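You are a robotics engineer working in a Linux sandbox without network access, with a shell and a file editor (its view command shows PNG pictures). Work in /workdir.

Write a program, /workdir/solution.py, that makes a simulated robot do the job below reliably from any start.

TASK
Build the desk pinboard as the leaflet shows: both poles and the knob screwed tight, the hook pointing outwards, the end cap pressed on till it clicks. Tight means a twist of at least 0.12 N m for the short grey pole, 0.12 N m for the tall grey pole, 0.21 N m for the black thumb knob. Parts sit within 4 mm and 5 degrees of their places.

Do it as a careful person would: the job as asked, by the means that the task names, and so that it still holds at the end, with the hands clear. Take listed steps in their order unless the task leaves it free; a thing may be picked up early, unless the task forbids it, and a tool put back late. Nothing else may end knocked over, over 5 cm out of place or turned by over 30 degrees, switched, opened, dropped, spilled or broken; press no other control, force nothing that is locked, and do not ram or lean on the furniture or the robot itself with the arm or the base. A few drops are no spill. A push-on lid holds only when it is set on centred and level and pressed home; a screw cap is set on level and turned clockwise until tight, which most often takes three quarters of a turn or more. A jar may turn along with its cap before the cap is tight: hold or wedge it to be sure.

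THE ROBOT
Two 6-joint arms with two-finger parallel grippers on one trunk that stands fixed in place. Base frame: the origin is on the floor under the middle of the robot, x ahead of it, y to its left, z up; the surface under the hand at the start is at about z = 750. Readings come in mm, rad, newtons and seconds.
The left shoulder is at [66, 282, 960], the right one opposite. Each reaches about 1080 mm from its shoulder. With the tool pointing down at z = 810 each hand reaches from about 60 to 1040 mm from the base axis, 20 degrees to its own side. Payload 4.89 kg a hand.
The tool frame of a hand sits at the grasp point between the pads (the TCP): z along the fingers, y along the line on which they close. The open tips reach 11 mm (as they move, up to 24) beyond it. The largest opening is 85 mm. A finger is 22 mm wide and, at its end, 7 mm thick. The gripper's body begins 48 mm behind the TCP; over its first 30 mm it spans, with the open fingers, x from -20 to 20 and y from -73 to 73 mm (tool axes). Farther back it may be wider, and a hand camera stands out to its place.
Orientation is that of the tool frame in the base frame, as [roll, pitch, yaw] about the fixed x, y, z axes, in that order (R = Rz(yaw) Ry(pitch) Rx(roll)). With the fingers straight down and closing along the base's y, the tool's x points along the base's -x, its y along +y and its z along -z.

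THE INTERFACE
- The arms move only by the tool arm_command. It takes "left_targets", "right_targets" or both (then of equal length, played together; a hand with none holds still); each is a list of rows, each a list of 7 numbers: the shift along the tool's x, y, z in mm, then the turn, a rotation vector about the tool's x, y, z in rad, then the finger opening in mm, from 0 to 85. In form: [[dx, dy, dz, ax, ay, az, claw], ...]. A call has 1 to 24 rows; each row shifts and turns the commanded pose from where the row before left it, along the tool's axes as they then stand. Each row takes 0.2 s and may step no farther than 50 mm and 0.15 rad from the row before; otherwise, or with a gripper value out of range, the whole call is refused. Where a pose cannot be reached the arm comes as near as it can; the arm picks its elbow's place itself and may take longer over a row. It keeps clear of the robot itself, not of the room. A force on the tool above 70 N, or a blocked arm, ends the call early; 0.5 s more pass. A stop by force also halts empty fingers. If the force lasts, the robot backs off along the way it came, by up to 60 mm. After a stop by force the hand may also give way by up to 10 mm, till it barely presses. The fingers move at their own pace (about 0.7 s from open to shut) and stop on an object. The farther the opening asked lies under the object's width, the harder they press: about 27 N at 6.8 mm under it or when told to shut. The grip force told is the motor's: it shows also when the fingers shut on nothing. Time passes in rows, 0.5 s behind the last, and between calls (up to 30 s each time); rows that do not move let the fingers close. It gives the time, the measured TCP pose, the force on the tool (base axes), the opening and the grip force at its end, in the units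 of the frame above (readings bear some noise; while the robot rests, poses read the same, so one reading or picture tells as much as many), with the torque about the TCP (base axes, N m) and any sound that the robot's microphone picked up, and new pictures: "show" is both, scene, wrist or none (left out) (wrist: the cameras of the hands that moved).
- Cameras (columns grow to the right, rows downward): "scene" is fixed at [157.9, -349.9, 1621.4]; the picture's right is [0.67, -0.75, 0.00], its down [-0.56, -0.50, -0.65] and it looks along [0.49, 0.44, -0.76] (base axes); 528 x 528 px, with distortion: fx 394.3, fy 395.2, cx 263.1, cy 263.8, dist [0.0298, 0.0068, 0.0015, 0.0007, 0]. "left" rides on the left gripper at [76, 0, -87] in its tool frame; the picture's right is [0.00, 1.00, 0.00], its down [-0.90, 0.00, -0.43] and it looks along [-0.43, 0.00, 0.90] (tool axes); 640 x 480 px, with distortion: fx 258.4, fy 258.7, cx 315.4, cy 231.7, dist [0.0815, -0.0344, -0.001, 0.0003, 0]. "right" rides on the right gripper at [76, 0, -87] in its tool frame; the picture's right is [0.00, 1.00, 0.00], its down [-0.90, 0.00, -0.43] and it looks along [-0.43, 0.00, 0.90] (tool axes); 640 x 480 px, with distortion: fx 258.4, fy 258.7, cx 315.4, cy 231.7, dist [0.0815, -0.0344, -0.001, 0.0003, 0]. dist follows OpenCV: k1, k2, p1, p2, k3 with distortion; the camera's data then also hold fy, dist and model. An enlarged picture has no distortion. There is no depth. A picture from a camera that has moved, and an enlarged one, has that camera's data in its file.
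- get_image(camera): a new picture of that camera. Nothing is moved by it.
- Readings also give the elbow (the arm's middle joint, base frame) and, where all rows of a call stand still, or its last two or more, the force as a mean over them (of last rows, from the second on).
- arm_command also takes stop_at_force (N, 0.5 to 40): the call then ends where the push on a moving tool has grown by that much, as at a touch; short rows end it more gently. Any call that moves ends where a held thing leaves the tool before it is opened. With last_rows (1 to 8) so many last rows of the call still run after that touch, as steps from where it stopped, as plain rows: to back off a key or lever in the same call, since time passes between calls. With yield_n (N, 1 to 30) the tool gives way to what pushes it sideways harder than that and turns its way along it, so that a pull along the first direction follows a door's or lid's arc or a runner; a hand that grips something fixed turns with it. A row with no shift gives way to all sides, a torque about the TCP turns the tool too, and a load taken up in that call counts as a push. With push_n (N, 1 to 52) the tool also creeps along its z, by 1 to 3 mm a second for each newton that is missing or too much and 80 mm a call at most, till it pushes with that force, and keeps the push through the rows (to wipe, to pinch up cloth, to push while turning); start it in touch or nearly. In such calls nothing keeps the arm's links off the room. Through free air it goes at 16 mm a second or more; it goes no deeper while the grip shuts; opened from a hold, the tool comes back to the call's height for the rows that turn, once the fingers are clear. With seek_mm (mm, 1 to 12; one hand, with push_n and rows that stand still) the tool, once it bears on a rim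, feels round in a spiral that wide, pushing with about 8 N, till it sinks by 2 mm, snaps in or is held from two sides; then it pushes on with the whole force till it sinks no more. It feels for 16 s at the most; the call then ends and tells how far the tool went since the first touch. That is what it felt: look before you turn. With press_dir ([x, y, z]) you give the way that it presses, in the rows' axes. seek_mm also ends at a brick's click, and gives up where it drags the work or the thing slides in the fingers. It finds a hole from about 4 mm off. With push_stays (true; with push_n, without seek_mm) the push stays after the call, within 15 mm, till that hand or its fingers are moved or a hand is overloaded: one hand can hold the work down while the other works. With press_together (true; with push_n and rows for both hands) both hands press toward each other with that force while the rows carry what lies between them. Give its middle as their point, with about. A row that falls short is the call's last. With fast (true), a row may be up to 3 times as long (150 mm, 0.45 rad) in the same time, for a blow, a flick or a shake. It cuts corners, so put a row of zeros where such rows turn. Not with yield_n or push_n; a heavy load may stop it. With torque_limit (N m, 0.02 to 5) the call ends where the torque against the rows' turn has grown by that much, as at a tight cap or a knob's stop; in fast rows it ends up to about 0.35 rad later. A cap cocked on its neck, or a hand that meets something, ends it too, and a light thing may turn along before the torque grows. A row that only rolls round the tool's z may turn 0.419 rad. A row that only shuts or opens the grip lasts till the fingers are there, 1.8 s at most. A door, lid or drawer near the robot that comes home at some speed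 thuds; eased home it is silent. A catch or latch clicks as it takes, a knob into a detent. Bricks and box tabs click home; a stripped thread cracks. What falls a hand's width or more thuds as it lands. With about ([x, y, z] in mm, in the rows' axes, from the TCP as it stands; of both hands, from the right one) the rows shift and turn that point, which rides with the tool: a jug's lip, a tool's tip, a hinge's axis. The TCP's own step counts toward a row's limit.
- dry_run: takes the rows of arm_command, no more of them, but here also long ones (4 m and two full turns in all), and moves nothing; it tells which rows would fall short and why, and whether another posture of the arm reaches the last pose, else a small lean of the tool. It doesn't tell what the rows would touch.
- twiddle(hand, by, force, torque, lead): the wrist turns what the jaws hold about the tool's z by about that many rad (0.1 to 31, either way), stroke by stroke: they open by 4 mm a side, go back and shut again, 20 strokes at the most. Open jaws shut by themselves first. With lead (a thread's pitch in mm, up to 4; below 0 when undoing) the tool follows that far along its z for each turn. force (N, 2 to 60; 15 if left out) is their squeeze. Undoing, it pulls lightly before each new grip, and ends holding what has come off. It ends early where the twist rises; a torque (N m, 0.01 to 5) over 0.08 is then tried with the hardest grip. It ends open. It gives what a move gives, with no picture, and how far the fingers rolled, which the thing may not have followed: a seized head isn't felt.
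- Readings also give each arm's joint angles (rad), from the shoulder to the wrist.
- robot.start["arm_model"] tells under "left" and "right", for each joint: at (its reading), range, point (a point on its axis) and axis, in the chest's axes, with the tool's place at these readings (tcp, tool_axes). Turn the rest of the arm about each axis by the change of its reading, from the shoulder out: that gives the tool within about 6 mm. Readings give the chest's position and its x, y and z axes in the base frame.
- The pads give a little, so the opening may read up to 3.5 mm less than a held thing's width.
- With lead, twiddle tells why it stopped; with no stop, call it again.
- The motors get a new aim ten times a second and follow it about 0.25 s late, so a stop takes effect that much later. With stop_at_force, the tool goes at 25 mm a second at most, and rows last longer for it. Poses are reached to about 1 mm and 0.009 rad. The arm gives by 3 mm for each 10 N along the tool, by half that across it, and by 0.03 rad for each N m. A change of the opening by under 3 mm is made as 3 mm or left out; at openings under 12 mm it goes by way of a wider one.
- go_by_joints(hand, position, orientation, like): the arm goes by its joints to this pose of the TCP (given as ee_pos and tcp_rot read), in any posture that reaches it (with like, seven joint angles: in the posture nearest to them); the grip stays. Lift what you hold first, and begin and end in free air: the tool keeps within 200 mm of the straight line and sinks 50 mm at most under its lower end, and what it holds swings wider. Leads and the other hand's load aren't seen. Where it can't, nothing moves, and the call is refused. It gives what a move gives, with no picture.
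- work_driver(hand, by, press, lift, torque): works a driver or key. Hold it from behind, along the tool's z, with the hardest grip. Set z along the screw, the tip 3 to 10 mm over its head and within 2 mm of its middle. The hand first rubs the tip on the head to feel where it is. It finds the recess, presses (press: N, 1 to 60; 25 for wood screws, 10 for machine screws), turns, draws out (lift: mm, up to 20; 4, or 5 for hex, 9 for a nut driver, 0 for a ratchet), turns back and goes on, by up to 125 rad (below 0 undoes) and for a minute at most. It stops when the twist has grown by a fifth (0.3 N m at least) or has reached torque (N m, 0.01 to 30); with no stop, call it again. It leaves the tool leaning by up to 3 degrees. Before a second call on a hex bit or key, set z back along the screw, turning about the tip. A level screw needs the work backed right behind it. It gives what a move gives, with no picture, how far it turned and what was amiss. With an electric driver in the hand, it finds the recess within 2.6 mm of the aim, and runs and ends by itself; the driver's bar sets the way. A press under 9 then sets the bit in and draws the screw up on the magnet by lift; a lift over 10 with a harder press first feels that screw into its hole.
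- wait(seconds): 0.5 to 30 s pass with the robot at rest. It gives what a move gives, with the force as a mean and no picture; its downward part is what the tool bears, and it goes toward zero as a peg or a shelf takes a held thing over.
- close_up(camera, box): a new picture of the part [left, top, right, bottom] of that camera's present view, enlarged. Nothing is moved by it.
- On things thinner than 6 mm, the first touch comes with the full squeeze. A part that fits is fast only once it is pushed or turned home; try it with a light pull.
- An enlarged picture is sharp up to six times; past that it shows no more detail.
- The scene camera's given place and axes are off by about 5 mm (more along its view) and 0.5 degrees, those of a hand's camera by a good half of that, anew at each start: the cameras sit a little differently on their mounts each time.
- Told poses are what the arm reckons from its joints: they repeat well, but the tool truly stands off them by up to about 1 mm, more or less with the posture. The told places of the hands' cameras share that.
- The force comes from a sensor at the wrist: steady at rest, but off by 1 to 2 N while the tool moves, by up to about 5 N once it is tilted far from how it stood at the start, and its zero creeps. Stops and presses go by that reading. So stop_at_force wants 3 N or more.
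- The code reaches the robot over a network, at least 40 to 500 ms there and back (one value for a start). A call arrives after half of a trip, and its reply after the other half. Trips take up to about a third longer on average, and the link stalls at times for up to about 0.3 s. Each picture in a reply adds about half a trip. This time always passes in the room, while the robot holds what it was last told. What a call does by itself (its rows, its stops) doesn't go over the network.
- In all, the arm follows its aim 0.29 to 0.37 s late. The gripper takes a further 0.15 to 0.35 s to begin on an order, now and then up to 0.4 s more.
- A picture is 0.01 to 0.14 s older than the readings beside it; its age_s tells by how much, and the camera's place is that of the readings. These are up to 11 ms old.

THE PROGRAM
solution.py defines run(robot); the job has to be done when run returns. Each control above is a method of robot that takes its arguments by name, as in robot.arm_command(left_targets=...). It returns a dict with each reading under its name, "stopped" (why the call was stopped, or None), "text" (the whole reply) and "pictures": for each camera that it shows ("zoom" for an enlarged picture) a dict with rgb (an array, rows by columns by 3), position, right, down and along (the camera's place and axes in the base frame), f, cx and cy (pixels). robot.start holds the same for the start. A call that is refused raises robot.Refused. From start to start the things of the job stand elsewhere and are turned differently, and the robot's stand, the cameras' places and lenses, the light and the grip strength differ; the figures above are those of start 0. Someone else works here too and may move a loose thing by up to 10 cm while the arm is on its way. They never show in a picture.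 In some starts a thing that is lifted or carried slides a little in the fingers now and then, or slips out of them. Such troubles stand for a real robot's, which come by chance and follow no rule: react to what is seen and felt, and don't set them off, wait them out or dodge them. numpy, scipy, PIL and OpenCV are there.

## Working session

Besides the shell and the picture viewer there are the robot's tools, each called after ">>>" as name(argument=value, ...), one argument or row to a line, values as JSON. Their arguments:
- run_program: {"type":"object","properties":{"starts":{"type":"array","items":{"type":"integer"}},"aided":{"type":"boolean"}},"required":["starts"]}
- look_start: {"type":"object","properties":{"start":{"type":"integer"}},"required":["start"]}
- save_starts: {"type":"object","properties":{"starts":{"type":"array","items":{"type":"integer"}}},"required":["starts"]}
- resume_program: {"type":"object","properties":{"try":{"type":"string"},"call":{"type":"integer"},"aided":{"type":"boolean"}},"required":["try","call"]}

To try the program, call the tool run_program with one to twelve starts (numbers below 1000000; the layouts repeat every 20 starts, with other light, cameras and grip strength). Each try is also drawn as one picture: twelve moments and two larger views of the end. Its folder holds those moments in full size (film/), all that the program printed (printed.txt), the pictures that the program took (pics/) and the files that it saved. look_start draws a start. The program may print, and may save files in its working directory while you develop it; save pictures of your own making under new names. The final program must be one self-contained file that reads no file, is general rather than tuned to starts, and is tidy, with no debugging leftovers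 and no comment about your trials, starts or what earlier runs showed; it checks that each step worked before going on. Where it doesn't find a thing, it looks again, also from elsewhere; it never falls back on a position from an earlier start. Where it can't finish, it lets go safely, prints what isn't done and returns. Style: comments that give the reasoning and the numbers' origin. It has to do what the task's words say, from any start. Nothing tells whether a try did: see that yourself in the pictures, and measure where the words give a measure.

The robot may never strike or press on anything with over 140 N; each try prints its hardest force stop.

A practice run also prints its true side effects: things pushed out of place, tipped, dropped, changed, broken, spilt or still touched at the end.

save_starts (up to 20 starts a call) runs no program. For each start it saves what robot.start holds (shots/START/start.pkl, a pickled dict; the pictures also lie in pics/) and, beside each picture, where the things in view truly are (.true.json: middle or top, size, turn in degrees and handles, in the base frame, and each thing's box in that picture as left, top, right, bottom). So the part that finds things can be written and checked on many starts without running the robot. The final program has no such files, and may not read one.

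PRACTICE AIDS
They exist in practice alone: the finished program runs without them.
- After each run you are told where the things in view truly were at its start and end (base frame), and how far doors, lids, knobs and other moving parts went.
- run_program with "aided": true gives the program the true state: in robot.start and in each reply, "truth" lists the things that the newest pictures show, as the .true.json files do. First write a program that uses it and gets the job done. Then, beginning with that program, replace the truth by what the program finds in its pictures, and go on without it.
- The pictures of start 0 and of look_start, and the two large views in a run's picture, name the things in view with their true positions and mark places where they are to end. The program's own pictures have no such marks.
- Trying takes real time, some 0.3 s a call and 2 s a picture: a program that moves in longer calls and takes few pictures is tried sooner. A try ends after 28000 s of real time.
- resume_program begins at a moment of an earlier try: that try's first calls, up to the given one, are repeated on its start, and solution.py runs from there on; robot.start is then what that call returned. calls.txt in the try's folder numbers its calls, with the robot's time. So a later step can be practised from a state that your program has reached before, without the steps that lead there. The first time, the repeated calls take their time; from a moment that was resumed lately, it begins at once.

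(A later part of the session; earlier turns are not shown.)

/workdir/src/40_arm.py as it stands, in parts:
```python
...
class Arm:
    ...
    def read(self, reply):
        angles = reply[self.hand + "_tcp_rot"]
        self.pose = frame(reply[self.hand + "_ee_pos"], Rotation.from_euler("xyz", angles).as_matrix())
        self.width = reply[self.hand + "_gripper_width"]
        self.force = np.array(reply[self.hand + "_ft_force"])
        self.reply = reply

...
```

```bash
cd /workdir; cat src/50_plan.py src/60_job.py
```

```text
# ======================================================================================
# Planning: grips, routes and viewpoints that keep the whole arm clear of the room
# ======================================================================================

class Setback(Exception):
    """A step did not work; it may be tried again."""


@lru_cache(None)
def hand_balls(opening):
    """Points on the hand, and the room that each wants: 0.5 mm at the tips, more further up."""
    solids = gripper(opening) + [CAMERA_HOUSING]
    points = np.vstack([solid.skin(7 if solid.high[2] > -10 else 13) for solid in solids])
    return points, 0.5 + 0.04 * (tip_reach(opening) - points[:, 2])


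def clearance(arm, pose, opening, bodies, within, load=None):
    """The gaps between the bodies and the arm, with a load's points in the tool's frame."""
    links = arm.balls(pose)
    if links is None:
        return np.array([-np.inf])
    points, radii = hand_balls(round(opening))
    if load is not None:
        points, radii = np.vstack([points, load]), np.r_[radii, np.zeros(len(load))]
    return gaps(np.vstack([apply(pose, points), links[0]]), np.r_[radii, links[1]], bodies, within)


def crowding(arm, poses, opening, bodies, load=None):
    """0 where all the poses leave 12 mm of room, up to 1 for each tight spot, inf at a touch."""
    worst = 0.0
    for pose in poses:
        room = clearance(arm, pose, opening, bodies, 12.0, load)
        if room.min() < 0:
            return math.inf
        worst = max(worst, ((1 - room / 12) ** 2).sum())
    return worst


def cheapest(options, extra_cost, limit=math.inf):
    """Of (cost, option) pairs, the one with the least cost once the dear extra is added."""
    best = (limit, None)
    for cost, option in sorted(options, key=lambda pair: pair[0]):
        if cost >= best[0]:
            break
        cost += extra_cost(option)
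        if cost < best[0]:
            best = (cost, option)
    return best


def strain(arm, pose):
    """A cost for awkward poses: the tool far from upright, rolled far, or on the other side."""
    slant = math.acos(np.clip(-pose[2, 2], -1, 1))
    if slant > 1.0 or arm.balls(pose) is None:
        return math.inf
    return 0.6 * slant + 0.1 * abs(arm.roll(pose)) + np.linalg.norm(pose[:3, 3] - arm.root) / 2000


def best_spin(arm, spins, at, grip, lift, opening, bodies, limit=math.inf):
    """The cost and the pose of a part at `at`, turned as suits the hand that comes down on it."""
    options = [(strain(arm, at @ spin @ grip), at @ spin) for spin in spins]
    heights = np.linspace(0, lift, int(lift / 40) + 2)
    return cheapest(options, lambda pose: crowding(
        arm, [raised(pose @ grip, height) for height in heights], opening, bodies), limit)


def pulled_in(arm, pose):
    """The pose, drawn toward the shoulder till the arm reaches it."""
    for _ in range(30):
        if arm.balls(pose) is not None:
            break
        pose = shifted(pose, 10 * unit((arm.root - pose[:3, 3]) * [1, 1, 0]))
    return pose


def way_through(arm, stops, step):
    """Poses from stop to stop; the last joint turns evenly, so it never runs into its end."""
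    poses = [stops[0]]
    for start, end in zip(stops, stops[1:]):
        rolls = arm.roll(start), arm.roll(end)
        count = int(abs(rolls[1] - rolls[0]) / 0.8) + 1
        for share in np.arange(1, count + 1) / count:
            mix = start + share * (end - start)
            poses += between(poses[-1], arm.rolled(mix[:3, 3], unit(mix[:3, 2]),
                                                   np.interp(share, (0, 1), rolls)), step)
    return poses[1:]


def route(arm, goal, bodies, load=None):
    """Poses that lead to the goal: straight if there is 25 mm of room, else up and over."""
    start = arm.aim

    def room_at(pose):
        return clearance(arm, pose, arm.opening, bodies, 25.0, load).min()

    def shortfall(poses):
        """How much room is missing; near its ends a way cannot have more than they have."""
        worst = 0.0
        for pose in poses:
            wanted = min([25.0] + [room + 0.15 * np.linalg.norm((pose - end)[:3, 3]) - 2
                                   for end, room in ends])
            room = room_at(pose)
            if room < min(wanted, 2):
                return math.inf
            worst = max(worst, wanted - room)
        return 30 * worst

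    ends = [(pose, room_at(pose)) for pose in (start, goal)]
    options = [[start, goal]]
    for rise, pull in product(range(0, 321, 40), (0, 120)):
        level = max(start[2, 3], goal[2, 3]) + rise
        first, last = (pulled_in(arm, raised(pose, level - pose[2, 3])) for pose in (start, goal))
        half_way = way_through(arm, [first, last], 40)
        middle = half_way[len(half_way) // 2]
        toward_home = unit(np.array([350, 150 * arm.side, level]) - middle[:3, 3])
        options.append([start, first, shifted(middle, pull * toward_home), last, goal])
    lengths = [np.linalg.norm(np.diff(np.array(stops)[:, :3, 3], axis=0), axis=1).sum()
               for stops in options]
    _, stops = cheapest(zip(lengths, options), lambda stops: shortfall(way_through(arm, stops, 20)))
    if stops is None:
        raise Setback(f"the {arm.hand} arm has no clear way")
    return stops

# ======================================================================================
# The job
# ======================================================================================

HOVER = 55.0   # lifts a pole out of its block, and brings the finger tips over any part
SIGHT = 25.0   # a part waits so high over a rim: clear of the stud, and with the rim in view
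# The holes have 0.6 to 1 mm of play. Where two tries at the measured place fail, the
# next ones go round it.
PECKS = [(0, 0)] * 2 + [(radius * math.cos(2.4 * k), radius * math.sin(2.4 * k))
                        for k, radius in enumerate(np.linspace(0.6, 1.6, 10))]
LEANS = np.radians([0, 10, -10, 20, -20, 30, -30, 40, -40, 50, -50])


class Job:
    def __init__(self, robot):
        self.robot = robot
        self.arms = [Arm(robot, "left"), Arm(robot, "right")]
        self.base, self.parts = Thing("base", BASE), kit()
        self.others, self.walls = [], []
        self.built = []   # the parts that are on the pinboard

    # ---- the room as an arm has to mind it ----

    def bodies(self, *without):
        for arm in self.arms:
            if arm.part:
                arm.part.pose = arm.pose @ arm.in_hand
        return [thing.body for thing in [self.base] + self.parts + self.others
                if thing.pose is not None and thing not in without]

    def obstacles(self, arm, *without):
        other = self.other(arm)
        return self.bodies(arm.part, *without) + self.walls + other.bodies(other.aim)

    def other(self, arm):
        return self.arms[arm is self.arms[0]]

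    def home(self, arm):
        """Where an arm waits: high, short of the desk, with its camera on the desk's middle."""
        return frame((400, 370 * arm.side, 1200), turn(z=-0.85 * arm.side) @ turn(y=-0.45) @ DOWN)

    def load(self, arm):
        return None if arm.part is None else apply(arm.in_hand, skin(arm.part.solids, 12))

    def park(self, arm):
        self.go(arm, self.home(arm))

    def travel(self, arm, goal, opening=None):
        self.park(self.other(arm))
        if opening is not None and opening < arm.opening:
            arm.grip(opening)
        self.go(arm, goal)
        if opening is not None and opening > arm.opening:
            arm.grip(opening)

    def go(self, arm, goal):
        if np.linalg.norm((goal - arm.aim)[:3] * [50, 50, 50, 1]) < 3:
            return
        stops = route(arm, goal, self.obstacles(arm), self.load(arm))
        stopped = arm.follow(way_through(arm, stops, 25 if arm.part else 40) + [goal])
        if stopped:
            raise Setback(f"the {arm.hand} arm stopped on its way: {stopped}")

    # ---- looking ----

    def view(self, arm, points):
        view = arm.look(points)
        view.screens += self.other(arm).bodies(self.other(arm).pose)
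        return view

    def fit(self, solids, guess, views, subjects, spread, about=None):
        """Fit the subjects' solids to views in which all other things may hide something."""
        return fit(solids, guess, [view.behind(self.bodies(*subjects)) for view in views], spread, about)

    def measure(self, arm, thing, guess, spread):
        view = self.view(arm, apply(guess, thing.hull.skin(40)))
        return self.fit(thing.solids, guess, [view], [thing], spread)

    def measure_loose(self, arm, part):
        """Look whether a loose part is still where it was, and exactly where."""
        lean = 0.03 if part.solids in (SHORT_POLE, TALL_POLE, PANEL) else 0
        found = self.measure(arm, part, part.pose, (6, 6, 1, lean, lean, 0 if part.round else 0.04))
        if found.support < 0.55:
            return False
        part.pose = found.pose
        return True

    def move_board(self, pose):
        change = pose @ inverse(self.base.pose)
        for thing in [self.base] + self.built:
            thing.pose = change @ thing.pose

    def lookouts(self, arm, points, subjects, keep_clear=()):
        """Two poses from which this arm's camera sees the points well, from different sides."""
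        other = self.other(arm)
        screens = self.bodies(*subjects) + other.bodies(other.aim)
        bodies = self.obstacles(arm) + list(keep_clear)
        options = []
        for bearing, dip, distance in product(np.radians(range(-135, 136, 15)), (0.55, 0.8, 1.1), (260, 340)):
            pose = arm.facing(points.mean(0), bearing, dip, distance)
            cost = 0.3 * strain(arm, pose) + 0.5 * dip + distance / 600
            if cost < math.inf and clearance(arm, pose, arm.opening, bodies, 40.0).min() >= 35:
                blind = hidden(points, (pose @ arm.camera)[:3, 3], screens).mean()
                options.append((cost + 4 * blind, bearing, pose))
        if len(options) < 2:
            raise Setback("there is no room to look")
        pair = min(combinations(options, 2), key=lambda pair: (
            pair[0][0] + pair[1][0] + 2 * math.cos(pair[0][1] - pair[1][1]) ** 2))
        return [pose for _, _, pose in pair]

    def see_board(self, arm, rim):
        """Views of the board and of a rim on it, shifted so that the board is where it is known to be."""
        poles = [part for part in self.built if part.solids in (SHORT_POLE, TALL_POLE)]
        solids = BASE + [Tube(s.radius, (s.low[2] + 18, s.high[2] + 18), at=part.place[:2, 3])
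                         for part in poles for s in part.solids]
        views = [self.view(arm, points) for points in
                 (apply(self.base.pose, hull(solids).skin(40)), rim + Box(*[(-35, 35)] * 3).skin(70))]
        found = self.fit(solids, self.base.pose, views, [self.base] + poles,
                         (4, 4, 3, 0.004, 0.004, 0.012), frame(rim))
        if found.support < 0.45:
            raise Setback("the base is not where it was")
        return views[1], self.base.pose @ inverse(found.pose)

    def sight(self, arm, rim, lookouts):
        """Measure the held part against the rim that it is to go over, with the other hand's camera.

        Both are seen in the same pictures, so the errors of arms and cameras cancel.
        """
        part, witness, views = arm.part, self.other(arm), []
        if arm.width < 5:
            raise Setback(f"the {part.name} has slipped out of the fingers")
        guess = arm.pose @ arm.in_hand
        for pose in sorted(lookouts, key=lambda pose: np.linalg.norm(pose - witness.aim)):
            self.go(witness, pose)
            close, correction = self.see_board(witness, rim)
            for view in (close, self.view(witness, apply(guess, part.hull.skin(40)))):
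                view.pose = correction @ view.pose
                views.append(view)
        squash = np.diag([1, arm.width / 12 if part.name == "panel" else 1, 1, 1])
        found = self.fit(part.solids, guess @ squash, views, [part],
                         (4, 3, 4, 0.015, 0.04, 0 if part.round else 0.02), arm.pose)
        if found.support < 0.45:
            raise Setback(f"the {part.name} is not seen in the fingers")
        arm.in_hand = inverse(arm.pose) @ found.pose @ inverse(squash)

    # ---- taking a part ----

    def goal(self, part):
        return self.base.pose @ part.place

    def choose(self, part):
        """The arm, the hold, the grip and the part's turn that suit both ends of its way."""
        chosen = {}

        def cost(option):
            arm, hold, lean = option
            grip, bodies = grip_pose(hold, lean), self.obstacles(arm, part)
            points = apply(grip, hand_balls(round(hold.width) + 4)[0])
            if min(solid.distance(points).min() for solid in part.solids) < 0.5:
                return math.inf
            take, start = best_spin(arm, part.spins, part.pose, grip, HOVER, wide(hold), bodies)
            if start is None:
                return math.inf
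            put, _ = best_spin(arm, part.fits, self.goal(part), grip, part.gates[0].height + SIGHT,
                               hold.width + 12, bodies)
            chosen[option] = arm, hold, grip, start
            return take + put

        options = [(abs(lean) * (3 if part.twist else 1), (arm, hold, lean))
                   for arm, hold, lean in product(self.arms, part.holds, LEANS)]
        _, option = cheapest(options, cost)
        if option is None:
            raise Setback(f"no grip on the {part.name} is in reach and clear of the room")
        return chosen[option]

    def take(self, part):
        for _ in range(4):
            arm, hold, grip, part.pose = self.choose(part)
            planned = part.pose
            self.travel(arm, raised(planned @ grip, HOVER), wide(hold))
            if not self.measure_loose(arm, part):
                self.search(part)
            elif np.linalg.norm((part.pose - planned)[:3, 3]) < 6:
                break
        else:
            raise Setback(f"the {part.name} does not stay where it was seen")
        arm.move(raised(part.pose @ grip, HOVER - 10))
        if arm.feel_down(HOVER - 10, 5):
            arm.lift(HOVER)
            raise Setback(f"the fingers met something on their way to the {part.name}")
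        arm.grip(0)
        if abs(arm.width - hold.width) > 4:
            arm.grip(wide(hold))
            arm.lift(HOVER)
            raise Setback(f"the fingers did not close on the {part.name}")
        # Closing has drawn the part to the middle between the pads.
        arm.part, arm.in_hand = part, inverse(arm.pose) @ part.pose
        arm.in_hand[1, 3] = inverse(grip)[1, 3]
        arm.lift(HOVER, 12)
        if arm.width < 5:
            raise Setback(f"the {part.name} has slipped out of the fingers")
        return arm

    # ---- putting it on ----

    def put_on(self, arm):
        part, grip = arm.part, inverse(arm.in_hand)
        over = part.gates[0].height + SIGHT
        _, goal = best_spin(arm, part.fits, self.goal(part), grip, over, arm.width + 12, self.obstacles(arm))
        if goal is None:
            raise Setback(f"the {part.name} cannot be brought to its place as it is held")
        self.travel(arm, raised(goal @ grip, over))
        arm.touching = True
        for gate in part.gates:
            if arm.height(goal) > gate.height + SIGHT + 5:
                arm.feel_down(arm.height(goal) - gate.height - SIGHT)
            rim = apply(raised(goal, gate.height), gate.point)
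            points = rim + np.array(list(product((-9, 9), (-9, 9), (2, SIGHT))))
            lookouts = self.lookouts(self.other(arm), points, [part], arm.bodies(goal @ grip))
            for peck in PECKS:
                self.line_up(arm, shifted(goal, (*peck, 0)), gate, rim, lookouts)
                if self.pass_rim(arm, goal, gate.height):
                    break
                arm.lift(max(gate.height + 8 - arm.height(goal), 3), 3)
            else:
                raise Setback(f"the {part.name} does not find its way over the rim")
        arm.feel_down(arm.height(goal) + 2)
        arm.touching = False
        return goal

    def line_up(self, arm, goal, gate, rim, lookouts):
        """Bring the held part's hole over its rim, and the part square to its place.

        The arm rounds its turns to 0.009 rad, which is 1.7 mm at the tall pole's foot. So
        the last correction is a mere shift, taken from pictures made after the last turn.
        """
        for last in (False, False, True):
            self.sight(arm, rim, lookouts)
            seen = arm.pose @ arm.in_hand
            if last or np.linalg.norm(rotvec(seen[:3, :3].T @ goal[:3, :3])) < 0.009:
                break
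            arm.move(raised(goal, arm.height(goal)) @ inverse(arm.in_hand), 5)
        miss = apply(goal, gate.point) - apply(seen, gate.point)
        arm.move(frame(arm.pose[:3, 3] + miss * [1, 1, 0], arm.aim[:3, :3]), 5)

    def pass_rim(self, arm, goal, height):
        """Feel the way past a rim in small steps; False if the part lands on it."""
        free = arm.weigh()
        if arm.feel_down(arm.height(goal) - height):
            return False
        while arm.height(goal) > height - 5:
            arm.follow([raised(arm.aim, -1.5)])
            force, torque = arm.weigh() - free
            if force[2] > 3 or np.linalg.norm(torque[:2]) > 0.25:
                return False
        return True

    def let_go(self, arm):
        part = arm.part
        part.pose = arm.pose @ arm.in_hand
        arm.part = None
        self.built.append(part)
        arm.grip(arm.width + 12)

    def screw(self, arm, part):
        for _ in range(6):
            arm.read(self.robot.twiddle(hand=arm.hand, by=31, force=15, torque=1.6 * part.twist, lead=1))
            arm.aim, arm.opening = arm.pose, arm.width
            if arm.reply["stopped"]:
                break

    def press(self, arm, part):
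        top = apply(self.goal(part), (0, 0, 20))
        arm.lift(35)
        arm.grip(0)
        arm.move(frame(top + [0, 0, 12] - 24 * arm.aim[:3, 2], arm.aim[:3, :3]))
        arm.feel_down(14, 2)
        for push in (20, 35, 50):
            arm.follow([arm.aim] * 10, push_n=push, press_dir=[*map(float, -arm.aim[2, :3])])

    def fit_on(self, part):
        arm = self.take(part)
        goal = self.put_on(arm)
        self.let_go(arm) if not part.twist else None
        if part.twist:
            part.pose, arm.part = arm.pose @ arm.in_hand, None
            self.built.append(part)
            if arm.pose[2, 2] > -0.995:
                arm.grip(arm.width + 14)
                arm.lift(45)
                self.park(arm), self.park(self.other(arm))
                grip = grip_pose(part.holds[0], 0)
                _, (arm, at) = cheapest([(c, (a, p)) for a in self.arms for c, p in
                    [best_spin(a, part.spins, raised(goal, 3), grip, 50, 36, self.obstacles(a, part))]], lambda o: 0)
                self.travel(arm, raised(at @ grip, 50), 40)
                found = self.measure(arm, part, at, (3, 3, 3, 0.04, 0.04, 0))
                at = frame(found.pose[:3, 3], at[:3, :3])
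                arm.move(raised(at @ grip, 45))
                arm.feel_down(45, 5)
            self.screw(arm, part)
            arm.grip(arm.width + 6)
        if part.name == "end cap":
            self.press(arm, part)
        arm.lift(HOVER + (60 if part.name == "panel" else 0))
        arm.grip(max(arm.opening, 50))
        found = self.measure(arm, part, goal, (2, 2, 5, 0.01, 0.01, 0 if part.round else 0.05))
        part.pose = goal
        self.park(arm), self.park(self.other(arm))


def wide(hold):
    """The opening with which the fingers come down round a part."""
    return min(hold.width + 22, 85)
```

```bash
cd /workdir; cat build.sh; cat dev/exp.py dev/trace.py dev/aid.py dev/t4.py dev/lg.sh dev/m.py dev/lib.py dev/ld.py
```

```text
#!/bin/sh
# usage: build.sh [extra files]; concatenates the sources (and extras) into solution.py
cd /workdir; cat src/*.py "$@" > solution.py; python3 -c "import ast;ast.parse(open('solution.py').read())"
# ---- experiment helpers
import pickle
LOG=open('log.txt','w')
np.set_printoptions(precision=2,suppress=True,linewidth=200)
def log(*a): print(*a,file=LOG,flush=True)
def ps(P): return f"{P[:3,3]} r{np.degrees(rotvec(P[:3,:3]/np.linalg.norm(P[:3,:3],axis=0)))}"
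def tpose(t,off=(0,0),z=750):
    R=turn(z=math.radians(t['yaw'])); return frame(np.array([*t['centre'][:2],z])+R@[*off,0],R)
def corners(solids):
    lo=np.min([s.low for s in solids],0); hi=np.max([s.high for s in solids],0)
    return np.array([[x,y,z] for x in(lo[0],hi[0]) for y in(lo[1],hi[1]) for z in(lo[2],hi[2])])
N=[0]
def snap(tag,view,*bodies):
    im=view.rgb.copy()
    for pose,solids in bodies:
        for u,v in Edges(view,solids,pose,8).pixels: cv2.circle(im,(int(round(u*16)),int(round(v*16))),14,(255,0,0),-1,cv2.LINE_AA,4)
    N[0]+=1; cv2.imwrite(f'v{N[0]:03d}_{tag}.jpg',im[::-1,::-1,::-1])
def st(a,tag):
    r=a.reply; extra=[l for l in r['text'].split('\n') if not l.startswith(('left_','right_','chest','t:','left j','right j'))]
    log(f"  [{tag}] t{r['t']:.0f} p{a.pose[:3,3]} d_aim{a.pose[:3,3]-a.aim[:3,3]} F{a.force} T{a.torque} w{a.width} g{r[a.hand+'_gripper_force']} stop={r['stopped']} {extra}")
def calib(a,Q):
    views=[]; c=apply(Q,(0,-26,0))
    for yaw,dy in((0,0),(-85,0),(85,0),(0,100*a.side)):
        a.move(frame((c[0],c[1]+dy,1060),turn(z=math.radians(yaw))@DOWN),48)
        views.append(a.look(apply(Q,corners(LEDGE)),20))
    a.mount,Q,e=calibrate(LEDGE,Q,views,np.eye(4)); log('cal',a.hand,ps(a.mount),ps(Q),e)
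    return Q
FLAT=(4,4,0.7,0,0,0.03)
def see(a,tag,solids,P,spread=FLAT,about=None,pts=None):
    vs=[a.look(apply(P,p)) for p in (pts or [corners(solids)])]
    f=fit(solids,P,vs,spread,about); log('see',tag,ps(f.pose),f'sup {f.support:.2f} n{f.count} shift',ps(inverse(P)@f.pose))
    for v in vs: snap(tag,v,(f.pose,solids))
    return f.pose
def up(P,d): return shifted(P,(0,0,d))
def near(p,r): return np.array(p)+r*np.array([[1,1,1],[-1,-1,-1],[1,-1,0],[-1,1,0.]])

# ---- dev tracing
import time,traceback
_follow=Arm.follow
def follow(self,poses,**o):
    r=_follow(self,poses,**o)
    miss=np.linalg.norm((self.pose-poses[-1])[:3,3])
    if r or 'push_n' in o or (self.part and self.width<5) or miss>3.5 or 'sound' in self.reply['text']: st(self,f'{self.hand} n{len(poses)} {o} miss{miss:.1f}')
    return r
Arm.follow=follow
_grip=Arm.grip
def grip_(self,w):
    _grip(self,w)
    if w==0: st(self,'shut')
Arm.grip=grip_
def st(a,tag):
    r=a.reply; extra=[l[:110] for l in r['text'].split('\n') if not l.startswith(('left_','right_','chest','t:','left j','right j','stopped in row'))]
    rel=''
    if a.part and JOB: rel='rel '+ps(inverse(JOB[0].goal(a.part))@a.pose@a.in_hand)
    log(f"    [{tag}] t{r['t']:.0f} p{a.pose[:3,3]} F{a.force} T{np.array(r[a.hand+'_ft_torque'])} w{a.width} {rel} {'STOP '+r['stopped'][:75] if r['stopped'] else ''} {extra or ''}")
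JOB=[]
_fit=fit
TAG=['']
def fit(solids,guess,views,spread,about=None,search=True):
    f=_fit(solids,guess,views,spread,about,search)
    k=2 if sys._getframe(1).f_code.co_name=='fit' else 1; who=sys._getframe(k).f_code.co_name; who2=sys._getframe(k+1).f_code.co_name
    if who!='calibrate':
        tag=TAG[0].replace(' ','')+'_'+(who2 if who=='measure' else who).replace('measure_','')
        d=inverse(about if about is not None else frame(guess[:3,3])); 
        log(f'  fit v{N[0]+1} {tag} {ps(f.pose)} sup {f.support:.2f} n{f.count} shift',ps(d@f.pose@inverse(guess)@inverse(d)))
        dump(tag,solids,guess,views,spread,about,f)
        for v in views: snap(tag,v,(f.pose,solids))
    return f
import sys
def ser(solids): return [(type(s).__name__,s.__dict__) for s in solids]
def dump(tag,solids,guess,views,spread,about,f):
    vs=[dict(png=cv2.imencode('.png',v.rgb)[1],f=v.f,centre=v.centre,told=v.told,pose=v.pose,screens=[(p,ser(s)) for p,s in v.screens]) for v in views]
    pickle.dump(dict(solids=ser(solids),guess=guess,views=vs,spread=spread,about=about,fit=tuple(f)),open(f'f{N[0]+1:03d}_{tag}.pkl','wb'))
def wrapm(name):
    f=getattr(Job,name)
    def g(self,*a,**k):
        t=time.process_time(); r=f(self,*a,**k); dt=time.process_time()-t
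        if name=='choose': log(f'  choose {a[0].name}: {r[0].hand} {r[1]} lean {math.degrees(math.acos(min(1,-r[2][2,2]))):.0f} roll {r[0].roll(r[3]@r[2]):.2f} ({dt:.1f}s)')
        if name=='screw': st(a[0],'screwed')
        if name=='lookouts': log(f'  lookouts {a[0].hand} {[ (P@a[0].camera)[:3,3]-a[1].mean(0) for P in r]} ({dt:.1f}s)')
        if name=='sight': log('  SIGHT rel',ps(inverse(self.base.pose@a[0].part.place)@a[0].pose@a[0].in_hand))
        if name=='go' and dt>2: log(f'  go took {dt:.1f}')
        return r
    setattr(Job,name,g)
for n in('choose','screw','go','lookouts','sight'): wrapm(n)

_weigh=Arm.weigh
def weigh(self):
    r=_weigh(self); P=inverse(JOB[0].goal(self.part))@self.pose@self.in_hand if self.part else np.eye(4)
    log(f"    w {P[:3,3]} F{r[0]} T{r[1]}"); return r
Arm.weigh=weigh

NAMES={'ledge':('pen ledge',(0,26),750),'short pole':('short grey pole',(0,0),756),'tall pole':('tall grey pole',(0,0),756),'panel':('pink felt panel',(0,0),756),
'spacer':('purple spacer',(0,0),750),'hook':('headset hook',(23.3,0),750),'end cap':('cream end cap',(0,0),750),'shelf':('small maple shelf',(0,0),750),'knob':('black thumb knob',(0,0),750),'cup':('teal pen cup',(0,0),750)}
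def room_from_truth(job,T):
    job.base.pose=tpose(T['pinboard base'],(0,23.3))
    for p in job.parts:
        n,o,z=NAMES[p.name]; p.pose=tpose(T[n],o,z)
    def other(S,P):
        t=Thing('o',S); t.pose=P; job.others.append(t)
    other(POLE_BLOCK,tpose(T['pole block'])); other(PANEL_REST,tpose(T['pink felt panel']))
    w=T['board wiper']['centre'] if 'board wiper' in T else [610,-485]
    other(WIPER,frame((w[0],w[1],750))); other(CARDS,frame((w[0]+140,w[1],750)))
    if 'pinboard leaflet' in T: other(LEAFLET,tpose(T['pinboard leaflet'],(0,-66))@frame(axes=turn(x=-.24)))
    other(LEAFLET,frame((w[0]+235,w[1]-195,750),turn(z=-math.pi/2)@turn(x=-.24)))
    job.walls=[(np.eye(4),[Box((0,2000),(-2000,2000),(600,750))]),(np.eye(4),[Box((0,2000),(w[1]+1078,2000),(0,2500))]),(np.eye(4),[Box((w[0]+410,2000),(-2000,2000),(0,2500))])]
def search(self,part):
    log('SEARCH',part.name)
    r=self.robot.get_image(camera='scene'); T={t['name']:t for t in r['truth']}
    for h in('left','right'): T.update({t['name']:t for t in self.robot.get_image(camera=h)['truth']})
    n,o,z=NAMES[part.name]; log('  truth',T.get(n))
    if n in T: part.pose=tpose(T[n],o,z)
    if 'pole' in n and 'pole block' in T: self.others[0].pose=tpose(T['pole block'])
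    if 'panel' in n: self.others[1].pose=tpose(T[n])
Job.search=search
def run(robot):
    job=Job(robot); JOB.append(job)
    T={t['name']:t for t in robot.start['truth']}
    for a in job.arms:
        a.move(frame((620,250*a.side,1200),DOWN),48); T.update({t['name']:t for t in robot.get_image(camera=a.hand)['truth']}); a.move(job.home(a),48)
    room_from_truth(job,T)
    for a in job.arms:
        job.parts[0].pose=calib(a,job.parts[0].pose); a.move(job.home(a),48)
    for part in job.parts:
        TAG[0]=part.name; log('=====',part.name)
        for k in range(2):
          try: job.fit_on(part); break
          except Setback as e:
            log('SETBACK',e); print('SETBACK',e)
            for a in job.arms:
                a.touching=False
                if a.part and a.width<5: a.part=None; a.grip(60); a.lift(60)
            job.search(part)
            if 'no grip' in str(e): return
            for a in job.arms:
                if a.part: snap('setback',a.look(apply(a.pose,Box(*[(-200,200)]*3).skin(200)))); return
from lib import *
import time,json,glob
exec(open('exp.py').read().replace("open('log.txt','w')","sys.stdout")); exec(open('aid.py').read())
class FR:
    def __init__(s,n): s.start=pickle.load(open(f'/workdir/shots/{n}/start.pkl','rb'))
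def truth(n):
    T={}
    for f in glob.glob(f'/workdir/shots/{n}/**/*.true.json',recursive=True):
        d=json.load(open(f)); d=d if isinstance(d,list) else d.get('things',d)
        T.update({t['name']:t for t in d})
    return T
if __name__=='__main__':
  for n in map(int,sys.argv[1:]):
    job=Job(FR(n)); room_from_truth(job,truth(n)); out=[]
    t=time.time()
    for part in job.parts:
        for a in job.arms: a.aim=a.pose=job.home(a); a.part=None
        try:
            arm,hold,grip,start=job.choose(part)
            over=part.gates[0].height+SIGHT
            c2,g=best_spin(arm,part.fits,job.goal(part),grip,over,hold.width+12,job.obstacles(arm,part))
            o=f"{part.name[:5]} {arm.hand[0]}{math.degrees(math.acos(min(1,-grip[2,2]))):.0f}"
            arm.part,arm.in_hand,arm.width=part,inverse(grip),hold.width; w=job.other(arm)
            for gate in part.gates:
                arm.aim=arm.pose=raised(g@grip,gate.height+SIGHT); rim=apply(raised(g,gate.height),gate.point)
                points = rim + np.array(list(product((-9, 9), (-9, 9), (2, SIGHT))))
                L=job.lookouts(w,points,[part],arm.bodies(g@grip))
                for P in L:
                    route(w,P,job.obstacles(w)); w.aim=P
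                E=[(P@w.camera)[:3,3] for P in L]; b=[math.degrees(math.atan2(*(rim-e)[1::-1])) for e in E]
                bl=max(hidden(points,e,job.bodies(part)+arm.bodies(arm.aim)).mean() for e in E)
                o+=f" {abs(b[0]-b[1]):.0f}"+(f"!{bl:.1f}" if bl>.2 else '')
            out.append(o)
        except Setback as e: out.append(part.name+' FAIL '+str(e)[:20])
        for a in job.arms: a.part=None
        part.pose=job.goal(part); job.built.append(part)
    print(n,' | '.join(out),f'{time.time()-t:.0f}s',flush=True)
#!/bin/sh
# lg.sh run [from-pattern [to-pattern]]
sed -n "/${2:-.}/,/${3:-NEVER}/p" /workdir/runs/$1/log.txt | sed -e 's/  */ /g; s/\[ /[/g; s/ \]/]/g; s/STOP stopped in row \([0-9]*\).*force on the tool changed.*/STOP\1/; s/{.stop_at_force.: /{/' | cut -c1-${W:-230}
import sys,glob,cv2
sys.path.insert(0,'/workdir/dev')
from show import mont
run=sys.argv[1]; cols=int(sys.argv[2]); sc=float(sys.argv[3])
fs=[f for p in sys.argv[4:] for f in sorted(glob.glob(f'/workdir/runs/{run}/v{p}*.jpg' if not p.isdigit() else f'/workdir/runs/{run}/v{int(p):03d}*.jpg'))]
ims=[]
for f in fs:
    im=cv2.imread(f)[...,::-1].copy(); cv2.putText(im,f.split('/')[-1][:-4],(5,20),0,0.7,(255,255,0),2); ims.append(im)
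mont(ims,cols,sc=sc,flip=False)
import glob,pickle,sys
for f in sorted(glob.glob('/workdir/src/*.py')): exec(compile(open(f).read(),f,'exec'))
from show import mont
np.set_printoptions(precision=2,suppress=True,linewidth=170)
def draw(view,solids,pose,im=None,col=(255,0,0),up=1):
    im=cv2.resize(view.rgb,None,fx=up,fy=up,interpolation=cv2.INTER_CUBIC) if im is None else im
    e=Edges(view,solids,pose)
    for u,v in (e.pixels+.5)*up-.5: cv2.circle(im,(int(round(u*16)),int(round(v*16))),12,col,-1,cv2.LINE_AA,4)
    return im
def tpose(t,off=(0,0),z=750):
    R=turn(z=math.radians(t['yaw'])); return frame(np.array([*t['centre'][:2],z])+R@[*off,0],R)
from lib import *
def unser(L):
    out=[]
    for n,d in L:
        o=object.__new__(globals()[n]); o.__dict__.update(d); out.append(o)
    return out
def load(run,n):
    f=glob.glob(f'/workdir/runs/{run}/f{n:03d}_*.pkl')[0]; d=pickle.load(open(f,'rb'))
    vs=[]
    for v in d['views']:
        o=object.__new__(View); o.rgb=cv2.imdecode(v['png'],-1); o.f=v['f']; o.centre=v['centre']; o.told=v['told']; o.pose=v['pose']; o.screens=[(p,unser(s)) for p,s in v['screens']]; o._slopes={}
        vs.append(o)
    d['views']=vs; d['solids']=unser(d['solids']); d['fit']=Fit(*d['fit']); return d
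def ps(P): return f"{P[:3,3]} r{np.degrees(rotvec(P[:3,:3]))}"
```

View /workdir/start0/pics/000_scene.png

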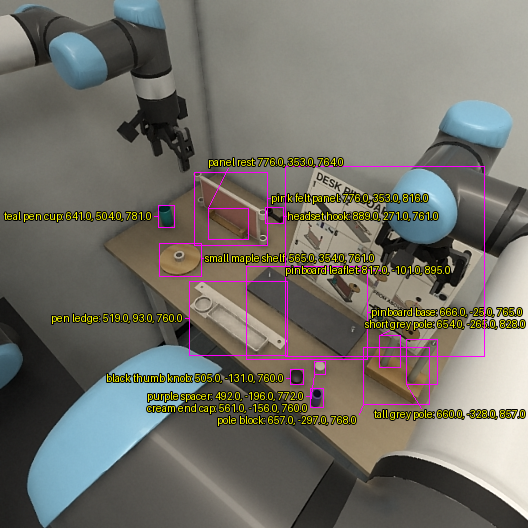

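```bash
cd /workdir; python3 - <<'E'
s=open('src/60_job.py').read()
s=s.replace("""        for bearing, dip, distance in product(np.radians(range(-135, 136, 15)), (0.55, 0.8, 1.1), (260, 340)):
""","""        for bearing, dip, distance in product(np.radians(range(-135, 136, 15)), (0.5, 0.75, 1.05),
                                              (260, 340, 450, 600)):
""").replace("0.5 * dip + distance / 600","0.5 * dip + distance / 900")
open('src/60_job.py','w').write(s)
E
cd dev; (python3 t4.py 0 2 4 8 > /tmp/a.txt 2>&1 &) ; python3 t4.py 9 10 11 13; sleep 5; cat /tmp/a.txt
```

```text
9 ledge l0 30 | short r0 75 | tall  r0 90 | panel l0 90 45 90 45 | space r0 90 | hook l0 90!0.4 | end c r0 60!0.2 | shelf l0 90 | knob r0 90!0.2 | cup l20 75 24s
10 ledge l0 90 | short r0 90 | tall  r0 75 | panel l0 90 90 15 90 | space r0 60 | hook l0 90 | end c r0 90!0.2 | shelf l0 90 | knob r0 15 | cup l30 30 22s
11 ledge l0 90 | short r0 90 | tall  r0 90 | panel l0 90 90 15 90 | space r0 90 | hook l0 90 | end c r0 90!0.2 | shelf l0 90 | knob r0 120 | cup l20 30 21s
13 ledge l0 90!0.2 | short l0 90 | tall  r0 90 | panel l0 90 45 90 45 | space r0 90 | hook l30 90 | end c r10 60!0.4 | shelf l0 75 | knob r20 105!0.2 | cup l10 90 19s
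0 ledge l0 90!0.2 | short r0 90 | tall  r0 90 | panel l0 90 60 90 60 | space r0 90 | hook l0 90!0.4 | end c r0 105!0.2 | shelf l0 90 | knob r0 90!0.2 | cup l30 90 23s
2 ledge FAIL the right arm has no | short r0 90 | tall  r0 90 | panel l0 90 75 90 75 | space r10 90 | hook l0 90!0.4 | end c l0 90!0.2 | shelf l0 90 | knob r0 90!0.2 | cup FAIL the right arm has no 22s
4 ledge l0 15 | short l10 75 | tall  r0 90 | panel l0 90 45 90 45 | space r0 90 | hook l10 60!0.2 | end c l0 60!0.2 | shelf l0 90 | knob r0 90!0.2 | cup l10 75 17s
8 ledge l0 90 | short r0 90 | tall  r0 90 | panel l0 75 90 30 90 | space r0 90 | hook l0 75 | end c r0 90!0.2 | shelf l0 90 | knob r0 120!0.2 | cup l20 0 23s
```

```bash
cd /workdir; ./build.sh dev/exp.py dev/trace.py dev/aid.py
```

```text
(no output)
```

>>> run_program(
  starts=[9,13,0,10],
  aided=true,
)

```text
start 9: the program ran to its end; ended at 999 s after 476 calls; force stops 0; side effects: pb panel is still touched; picture: runs/019_start9/film.png
truly, at the start (base frame, mm): pinboard base middle [659.0, 45.0, 765.0], turned -89.0 degrees; pen ledge middle [517.0, 31.0, 760.0], turned -90.0 degrees; pink felt panel middle [817.0, 330.0, 816.0], turned -99.0 degrees; headset hook middle [713.0, 322.0, 761.0], turned -106.0 degrees; purple spacer middle [688.0, -183.0, 772.0], turned 112.0 degrees; small maple shelf middle [556.0, 386.0, 761.0], turned 83.0 degrees; teal pen cup middle [628.0, 499.0, 781.0], turned 46.0 degrees; short grey pole middle [701.0, -290.0, 828.0], turned -93.0 degrees; tall grey pole middle [698.0, -354.0, 857.0], turned -93.0 degrees; cream end cap middle [488.0, -193.0, 760.0], turned 104.0 degrees; black thumb knob middle [501.0, -397.0, 760.0], turned 160.0 degrees; pole block middle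 [700.0, -322.0, 768.0], turned -93.0 degrees; yellow card pack middle [700.0, -485.0, 760.0], turned -6.0 degrees; pinboard leaflet middle [843.0, -152.0, 895.0], turned -91.0 degrees; board wiper middle [560.0, -485.0, 760.0], turned 4.0 degrees; panel rest middle [817.0, 330.0, 764.0], turned -99.0 degrees
truly, at the end (base frame, mm): pinboard base middle [659.0, 45.0, 765.0], turned -88.0 degrees; pen ledge middle [656.0, 45.0, 774.0], turned -88.0 degrees; pink felt panel middle [681.0, 44.0, 1022.0], turned 91.0 degrees; headset hook middle [713.0, 322.0, 761.0], turned -106.0 degrees; purple spacer middle [688.0, -183.0, 772.0], turned 112.0 degrees; small maple shelf middle [556.0, 386.0, 761.0], turned 83.0 degrees; teal pen cup middle [628.0, 499.0, 781.0], turned 46.0 degrees; short grey pole middle [678.0, 180.0, 840.0], turned -105.0 degrees; tall grey pole middle [685.0, -89.0, 869.0], turned -84.0 degrees; cream end cap middle [488.0, -193.0, 760.0], turned 104.0 degrees; black thumb knob middle [501.0, -397.0, 760.0], turned 160.0 degrees; pinboard leaflet middle [843.0, -152.0, 895.0], turned -91.0 degrees; pole block middle [700.0, -322.0, 768.0], turned -93.0 degrees; yellow card pack middle [700.0, -485.0, 760.0], turned -6.0 degrees
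truly, parts that move: brown kit box lid flap turns from 90 (shut) to 0 (open) degrees: 0 at the start, 0 to 0 on the way, 0 at the end
SETBACK the panel does not find its way over the rim

start 13: the program ran to its end; ended at 71 s after 41 calls; force stops 0; side effects: pb tray is still touched; picture: runs/019_start13/film.png
truly, at the start (base frame, mm): pinboard base middle [699.0, 68.0, 765.0], turned -89.0 degrees; pen ledge middle [576.0, 46.0, 760.0], turned -89.0 degrees; pink felt panel middle [860.0, 411.0, 816.0], turned -94.0 degrees; headset hook middle [723.0, 588.0, 761.0], turned -176.0 degrees; purple spacer middle [666.0, -357.0, 772.0], turned -180.0 degrees; small maple shelf middle [698.0, 368.0, 761.0], turned 77.0 degrees; teal pen cup middle [783.0, 503.0, 781.0], turned -134.0 degrees; short grey pole middle [618.0, -188.0, 828.0], turned -61.0 degrees; tall grey pole middle [649.0, -244.0, 857.0], turned -61.0 degrees; cream end cap middle [591.0, -333.0, 760.0], turned 90.0 degrees; black thumb knob middle [764.0, -156.0, 760.0], turned 0.0 degrees; pole block middle [633.0, -216.0, 768.0], turned -61.0 degrees; board wiper middle [610.0, -435.0, 760.0], turned 4.0 degrees; yellow card pack middle [750.0, -435.0, 760.0], turned -6.0 degrees; pinboard leaflet middle [887.0, 34.0, 895.0], turned -88.0 degrees
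truly, at the end (base frame, mm): pinboard base middle [699.0, 68.0, 765.0], turned -89.0 degrees; pen ledge middle [697.0, 67.0, 816.0], turned -89.0 degrees; pink felt panel middle [860.0, 411.0, 816.0], turned -94.0 degrees; headset hook middle [723.0, 588.0, 761.0], turned -176.0 degrees; purple spacer middle [666.0, -357.0, 772.0], turned -180.0 degrees; small maple shelf middle [698.0, 368.0, 761.0], turned 77.0 degrees; teal pen cup middle [783.0, 503.0, 781.0], turned -134.0 degrees; short grey pole middle [618.0, -188.0, 828.0], turned -61.0 degrees; tall grey pole middle [649.0, -244.0, 857.0], turned -61.0 degrees; cream end cap middle [591.0, -333.0, 760.0], turned 90.0 degrees; black thumb knob middle [764.0, -156.0, 760.0], turned 0.0 degrees; pinboard leaflet middle [887.0, 34.0, 895.0], turned -88.0 degrees; pole block middle [633.0, -216.0, 768.0], turned -61.0 degrees; panel rest middle [860.0, 411.0, 764.0], turned -94.0 degrees
SETBACK the right arm stopped on its way: it fell short

start 0: the program ran to its end; ended at 448 s after 279 calls; force stops 0; side effects: pb tall is still touched; picture: runs/019_start0/film.png
truly, at the start (base frame, mm): pinboard base middle [666.0, -25.0, 765.0], turned -89.0 degrees; pen ledge middle [519.0, 93.0, 760.0], turned -87.0 degrees; pink felt panel middle [776.0, 353.0, 816.0], turned -89.0 degrees; headset hook middle [889.0, 271.0, 761.0], turned 86.0 degrees; purple spacer middle [492.0, -196.0, 772.0], turned 110.0 degrees; small maple shelf middle [565.0, 354.0, 761.0], turned -70.0 degrees; teal pen cup middle [641.0, 504.0, 781.0], turned -143.0 degrees; short grey pole middle [654.0, -265.0, 828.0], turned -85.0 degrees; tall grey pole middle [660.0, -328.0, 857.0], turned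 -85.0 degrees; cream end cap middle [561.0, -156.0, 760.0], turned -77.0 degrees; black thumb knob middle [505.0, -131.0, 760.0], turned 168.0 degrees; pinboard leaflet middle [817.0, -101.0, 895.0], turned -92.0 degrees; pole block middle [657.0, -297.0, 768.0], turned -85.0 degrees; yellow card pack middle [700.0, -485.0, 760.0], turned -6.0 degrees; panel rest middle [776.0, 353.0, 764.0], turned -89.0 degrees; board wiper middle [560.0, -485.0, 760.0], turned 4.0 degrees
truly, at the end (base frame, mm): pinboard base middle [666.0, -25.0, 765.0], turned -89.0 degrees; pen ledge middle [664.0, -25.0, 774.0], turned -89.0 degrees; pink felt panel middle [776.0, 353.0, 816.0], turned -89.0 degrees; headset hook middle [889.0, 271.0, 761.0], turned 86.0 degrees; purple spacer middle [492.0, -196.0, 772.0], turned 110.0 degrees; small maple shelf middle [565.0, 354.0, 761.0], turned -70.0 degrees; teal pen cup middle [641.0, 504.0, 781.0], turned -143.0 degrees; short grey pole middle [686.0, 111.0, 840.0], turned -16.0 degrees; tall grey pole middle [692.0, -159.0, 876.0], turned -60.0 degrees; cream end cap middle [561.0, -156.0, 760.0], turned -77.0 degrees; black thumb knob middle [505.0, -131.0, 760.0], turned 168.0 degrees; pinboard leaflet middle [817.0, -101.0, 895.0], turned -92.0 degrees; pole block middle [657.0, -297.0, 768.0], turned -84.0 degrees; board wiper middle [560.0, -485.0, 760.0], turned 4.0 degrees; yellow card pack middle [700.0, -485.0, 760.0], turned -6.0 degrees; brown kit box lid flap middle [640.0, -582.0, 751.0], turned to 0.0 degrees (shut 90.0, open 0.0)
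truly, parts that move: brown kit box lid flap turns from 90 (shut) to 0 (open) degrees: 0 at the start, 0 to 0 on the way, 0 at the end
SETBACK the tall pole does not find its way over the rim

start 10: the program ran to its end; ended at 779 s after 460 calls; force stops 0; side effects: pb panel is still touched; picture: runs/019_start10/film.png
truly, at the start (base frame, mm): pinboard base middle [657.0, 74.0, 765.0], turned 95.0 degrees; pen ledge middle [528.0, -14.0, 760.0], turned 90.0 degrees; pink felt panel middle [773.0, 333.0, 816.0], turned -99.0 degrees; headset hook middle [680.0, 354.0, 761.0], turned -100.0 degrees; purple spacer middle [636.0, -420.0, 772.0], turned 179.0 degrees; small maple shelf middle [540.0, 367.0, 761.0], turned -164.0 degrees; teal pen cup middle [536.0, 523.0, 781.0], turned -11.0 degrees; short grey pole middle [702.0, -279.0, 828.0], turned -100.0 degrees; tall grey pole middle [692.0, -342.0, 857.0], turned -100.0 degrees; cream end cap middle [630.0, -201.0, 760.0], turned 61.0 degrees; black thumb knob middle [737.0, -188.0, 760.0], turned 82.0 degrees; panel rest middle [773.0, 333.0, 764.0], turned -99.0 degrees; pole block middle [697.0, -311.0, 768.0], turned -100.0 degrees; pinboard leaflet middle [845.0, -50.0, 895.0], turned -89.0 degrees; board wiper middle [560.0, -485.0, 760.0], turned 4.0 degrees; yellow card pack middle [700.0, -485.0, 760.0], turned -6.0 degrees
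truly, at the end (base frame, mm): pinboard base middle [657.0, 74.0, 765.0], turned 95.0 degrees; pen ledge middle [661.0, 75.0, 774.0], turned 95.0 degrees; pink felt panel middle [631.0, 72.0, 1024.0], turned -85.0 degrees; headset hook middle [680.0, 354.0, 761.0], turned -100.0 degrees; purple spacer middle [636.0, -420.0, 772.0], turned 179.0 degrees; small maple shelf middle [540.0, 367.0, 761.0], turned -164.0 degrees; teal pen cup middle [536.0, 523.0, 781.0], turned -11.0 degrees; short grey pole middle [646.0, -63.0, 840.0], turned -117.0 degrees; tall grey pole middle [623.0, 206.0, 869.0], turned -64.0 degrees; cream end cap middle [630.0, -201.0, 760.0], turned 61.0 degrees; black thumb knob middle [737.0, -188.0, 760.0], turned 82.0 degrees; pinboard leaflet middle [845.0, -50.0, 895.0], turned -89.0 degrees; panel rest middle [773.0, 333.0, 764.0], turned -99.0 degrees
truly, parts that move: brown kit box lid flap turns from 90 (shut) to 0 (open) degrees: 0 at the start, 0 to 0 on the way, 0 at the end
SETBACK the panel does not find its way over the rim
```

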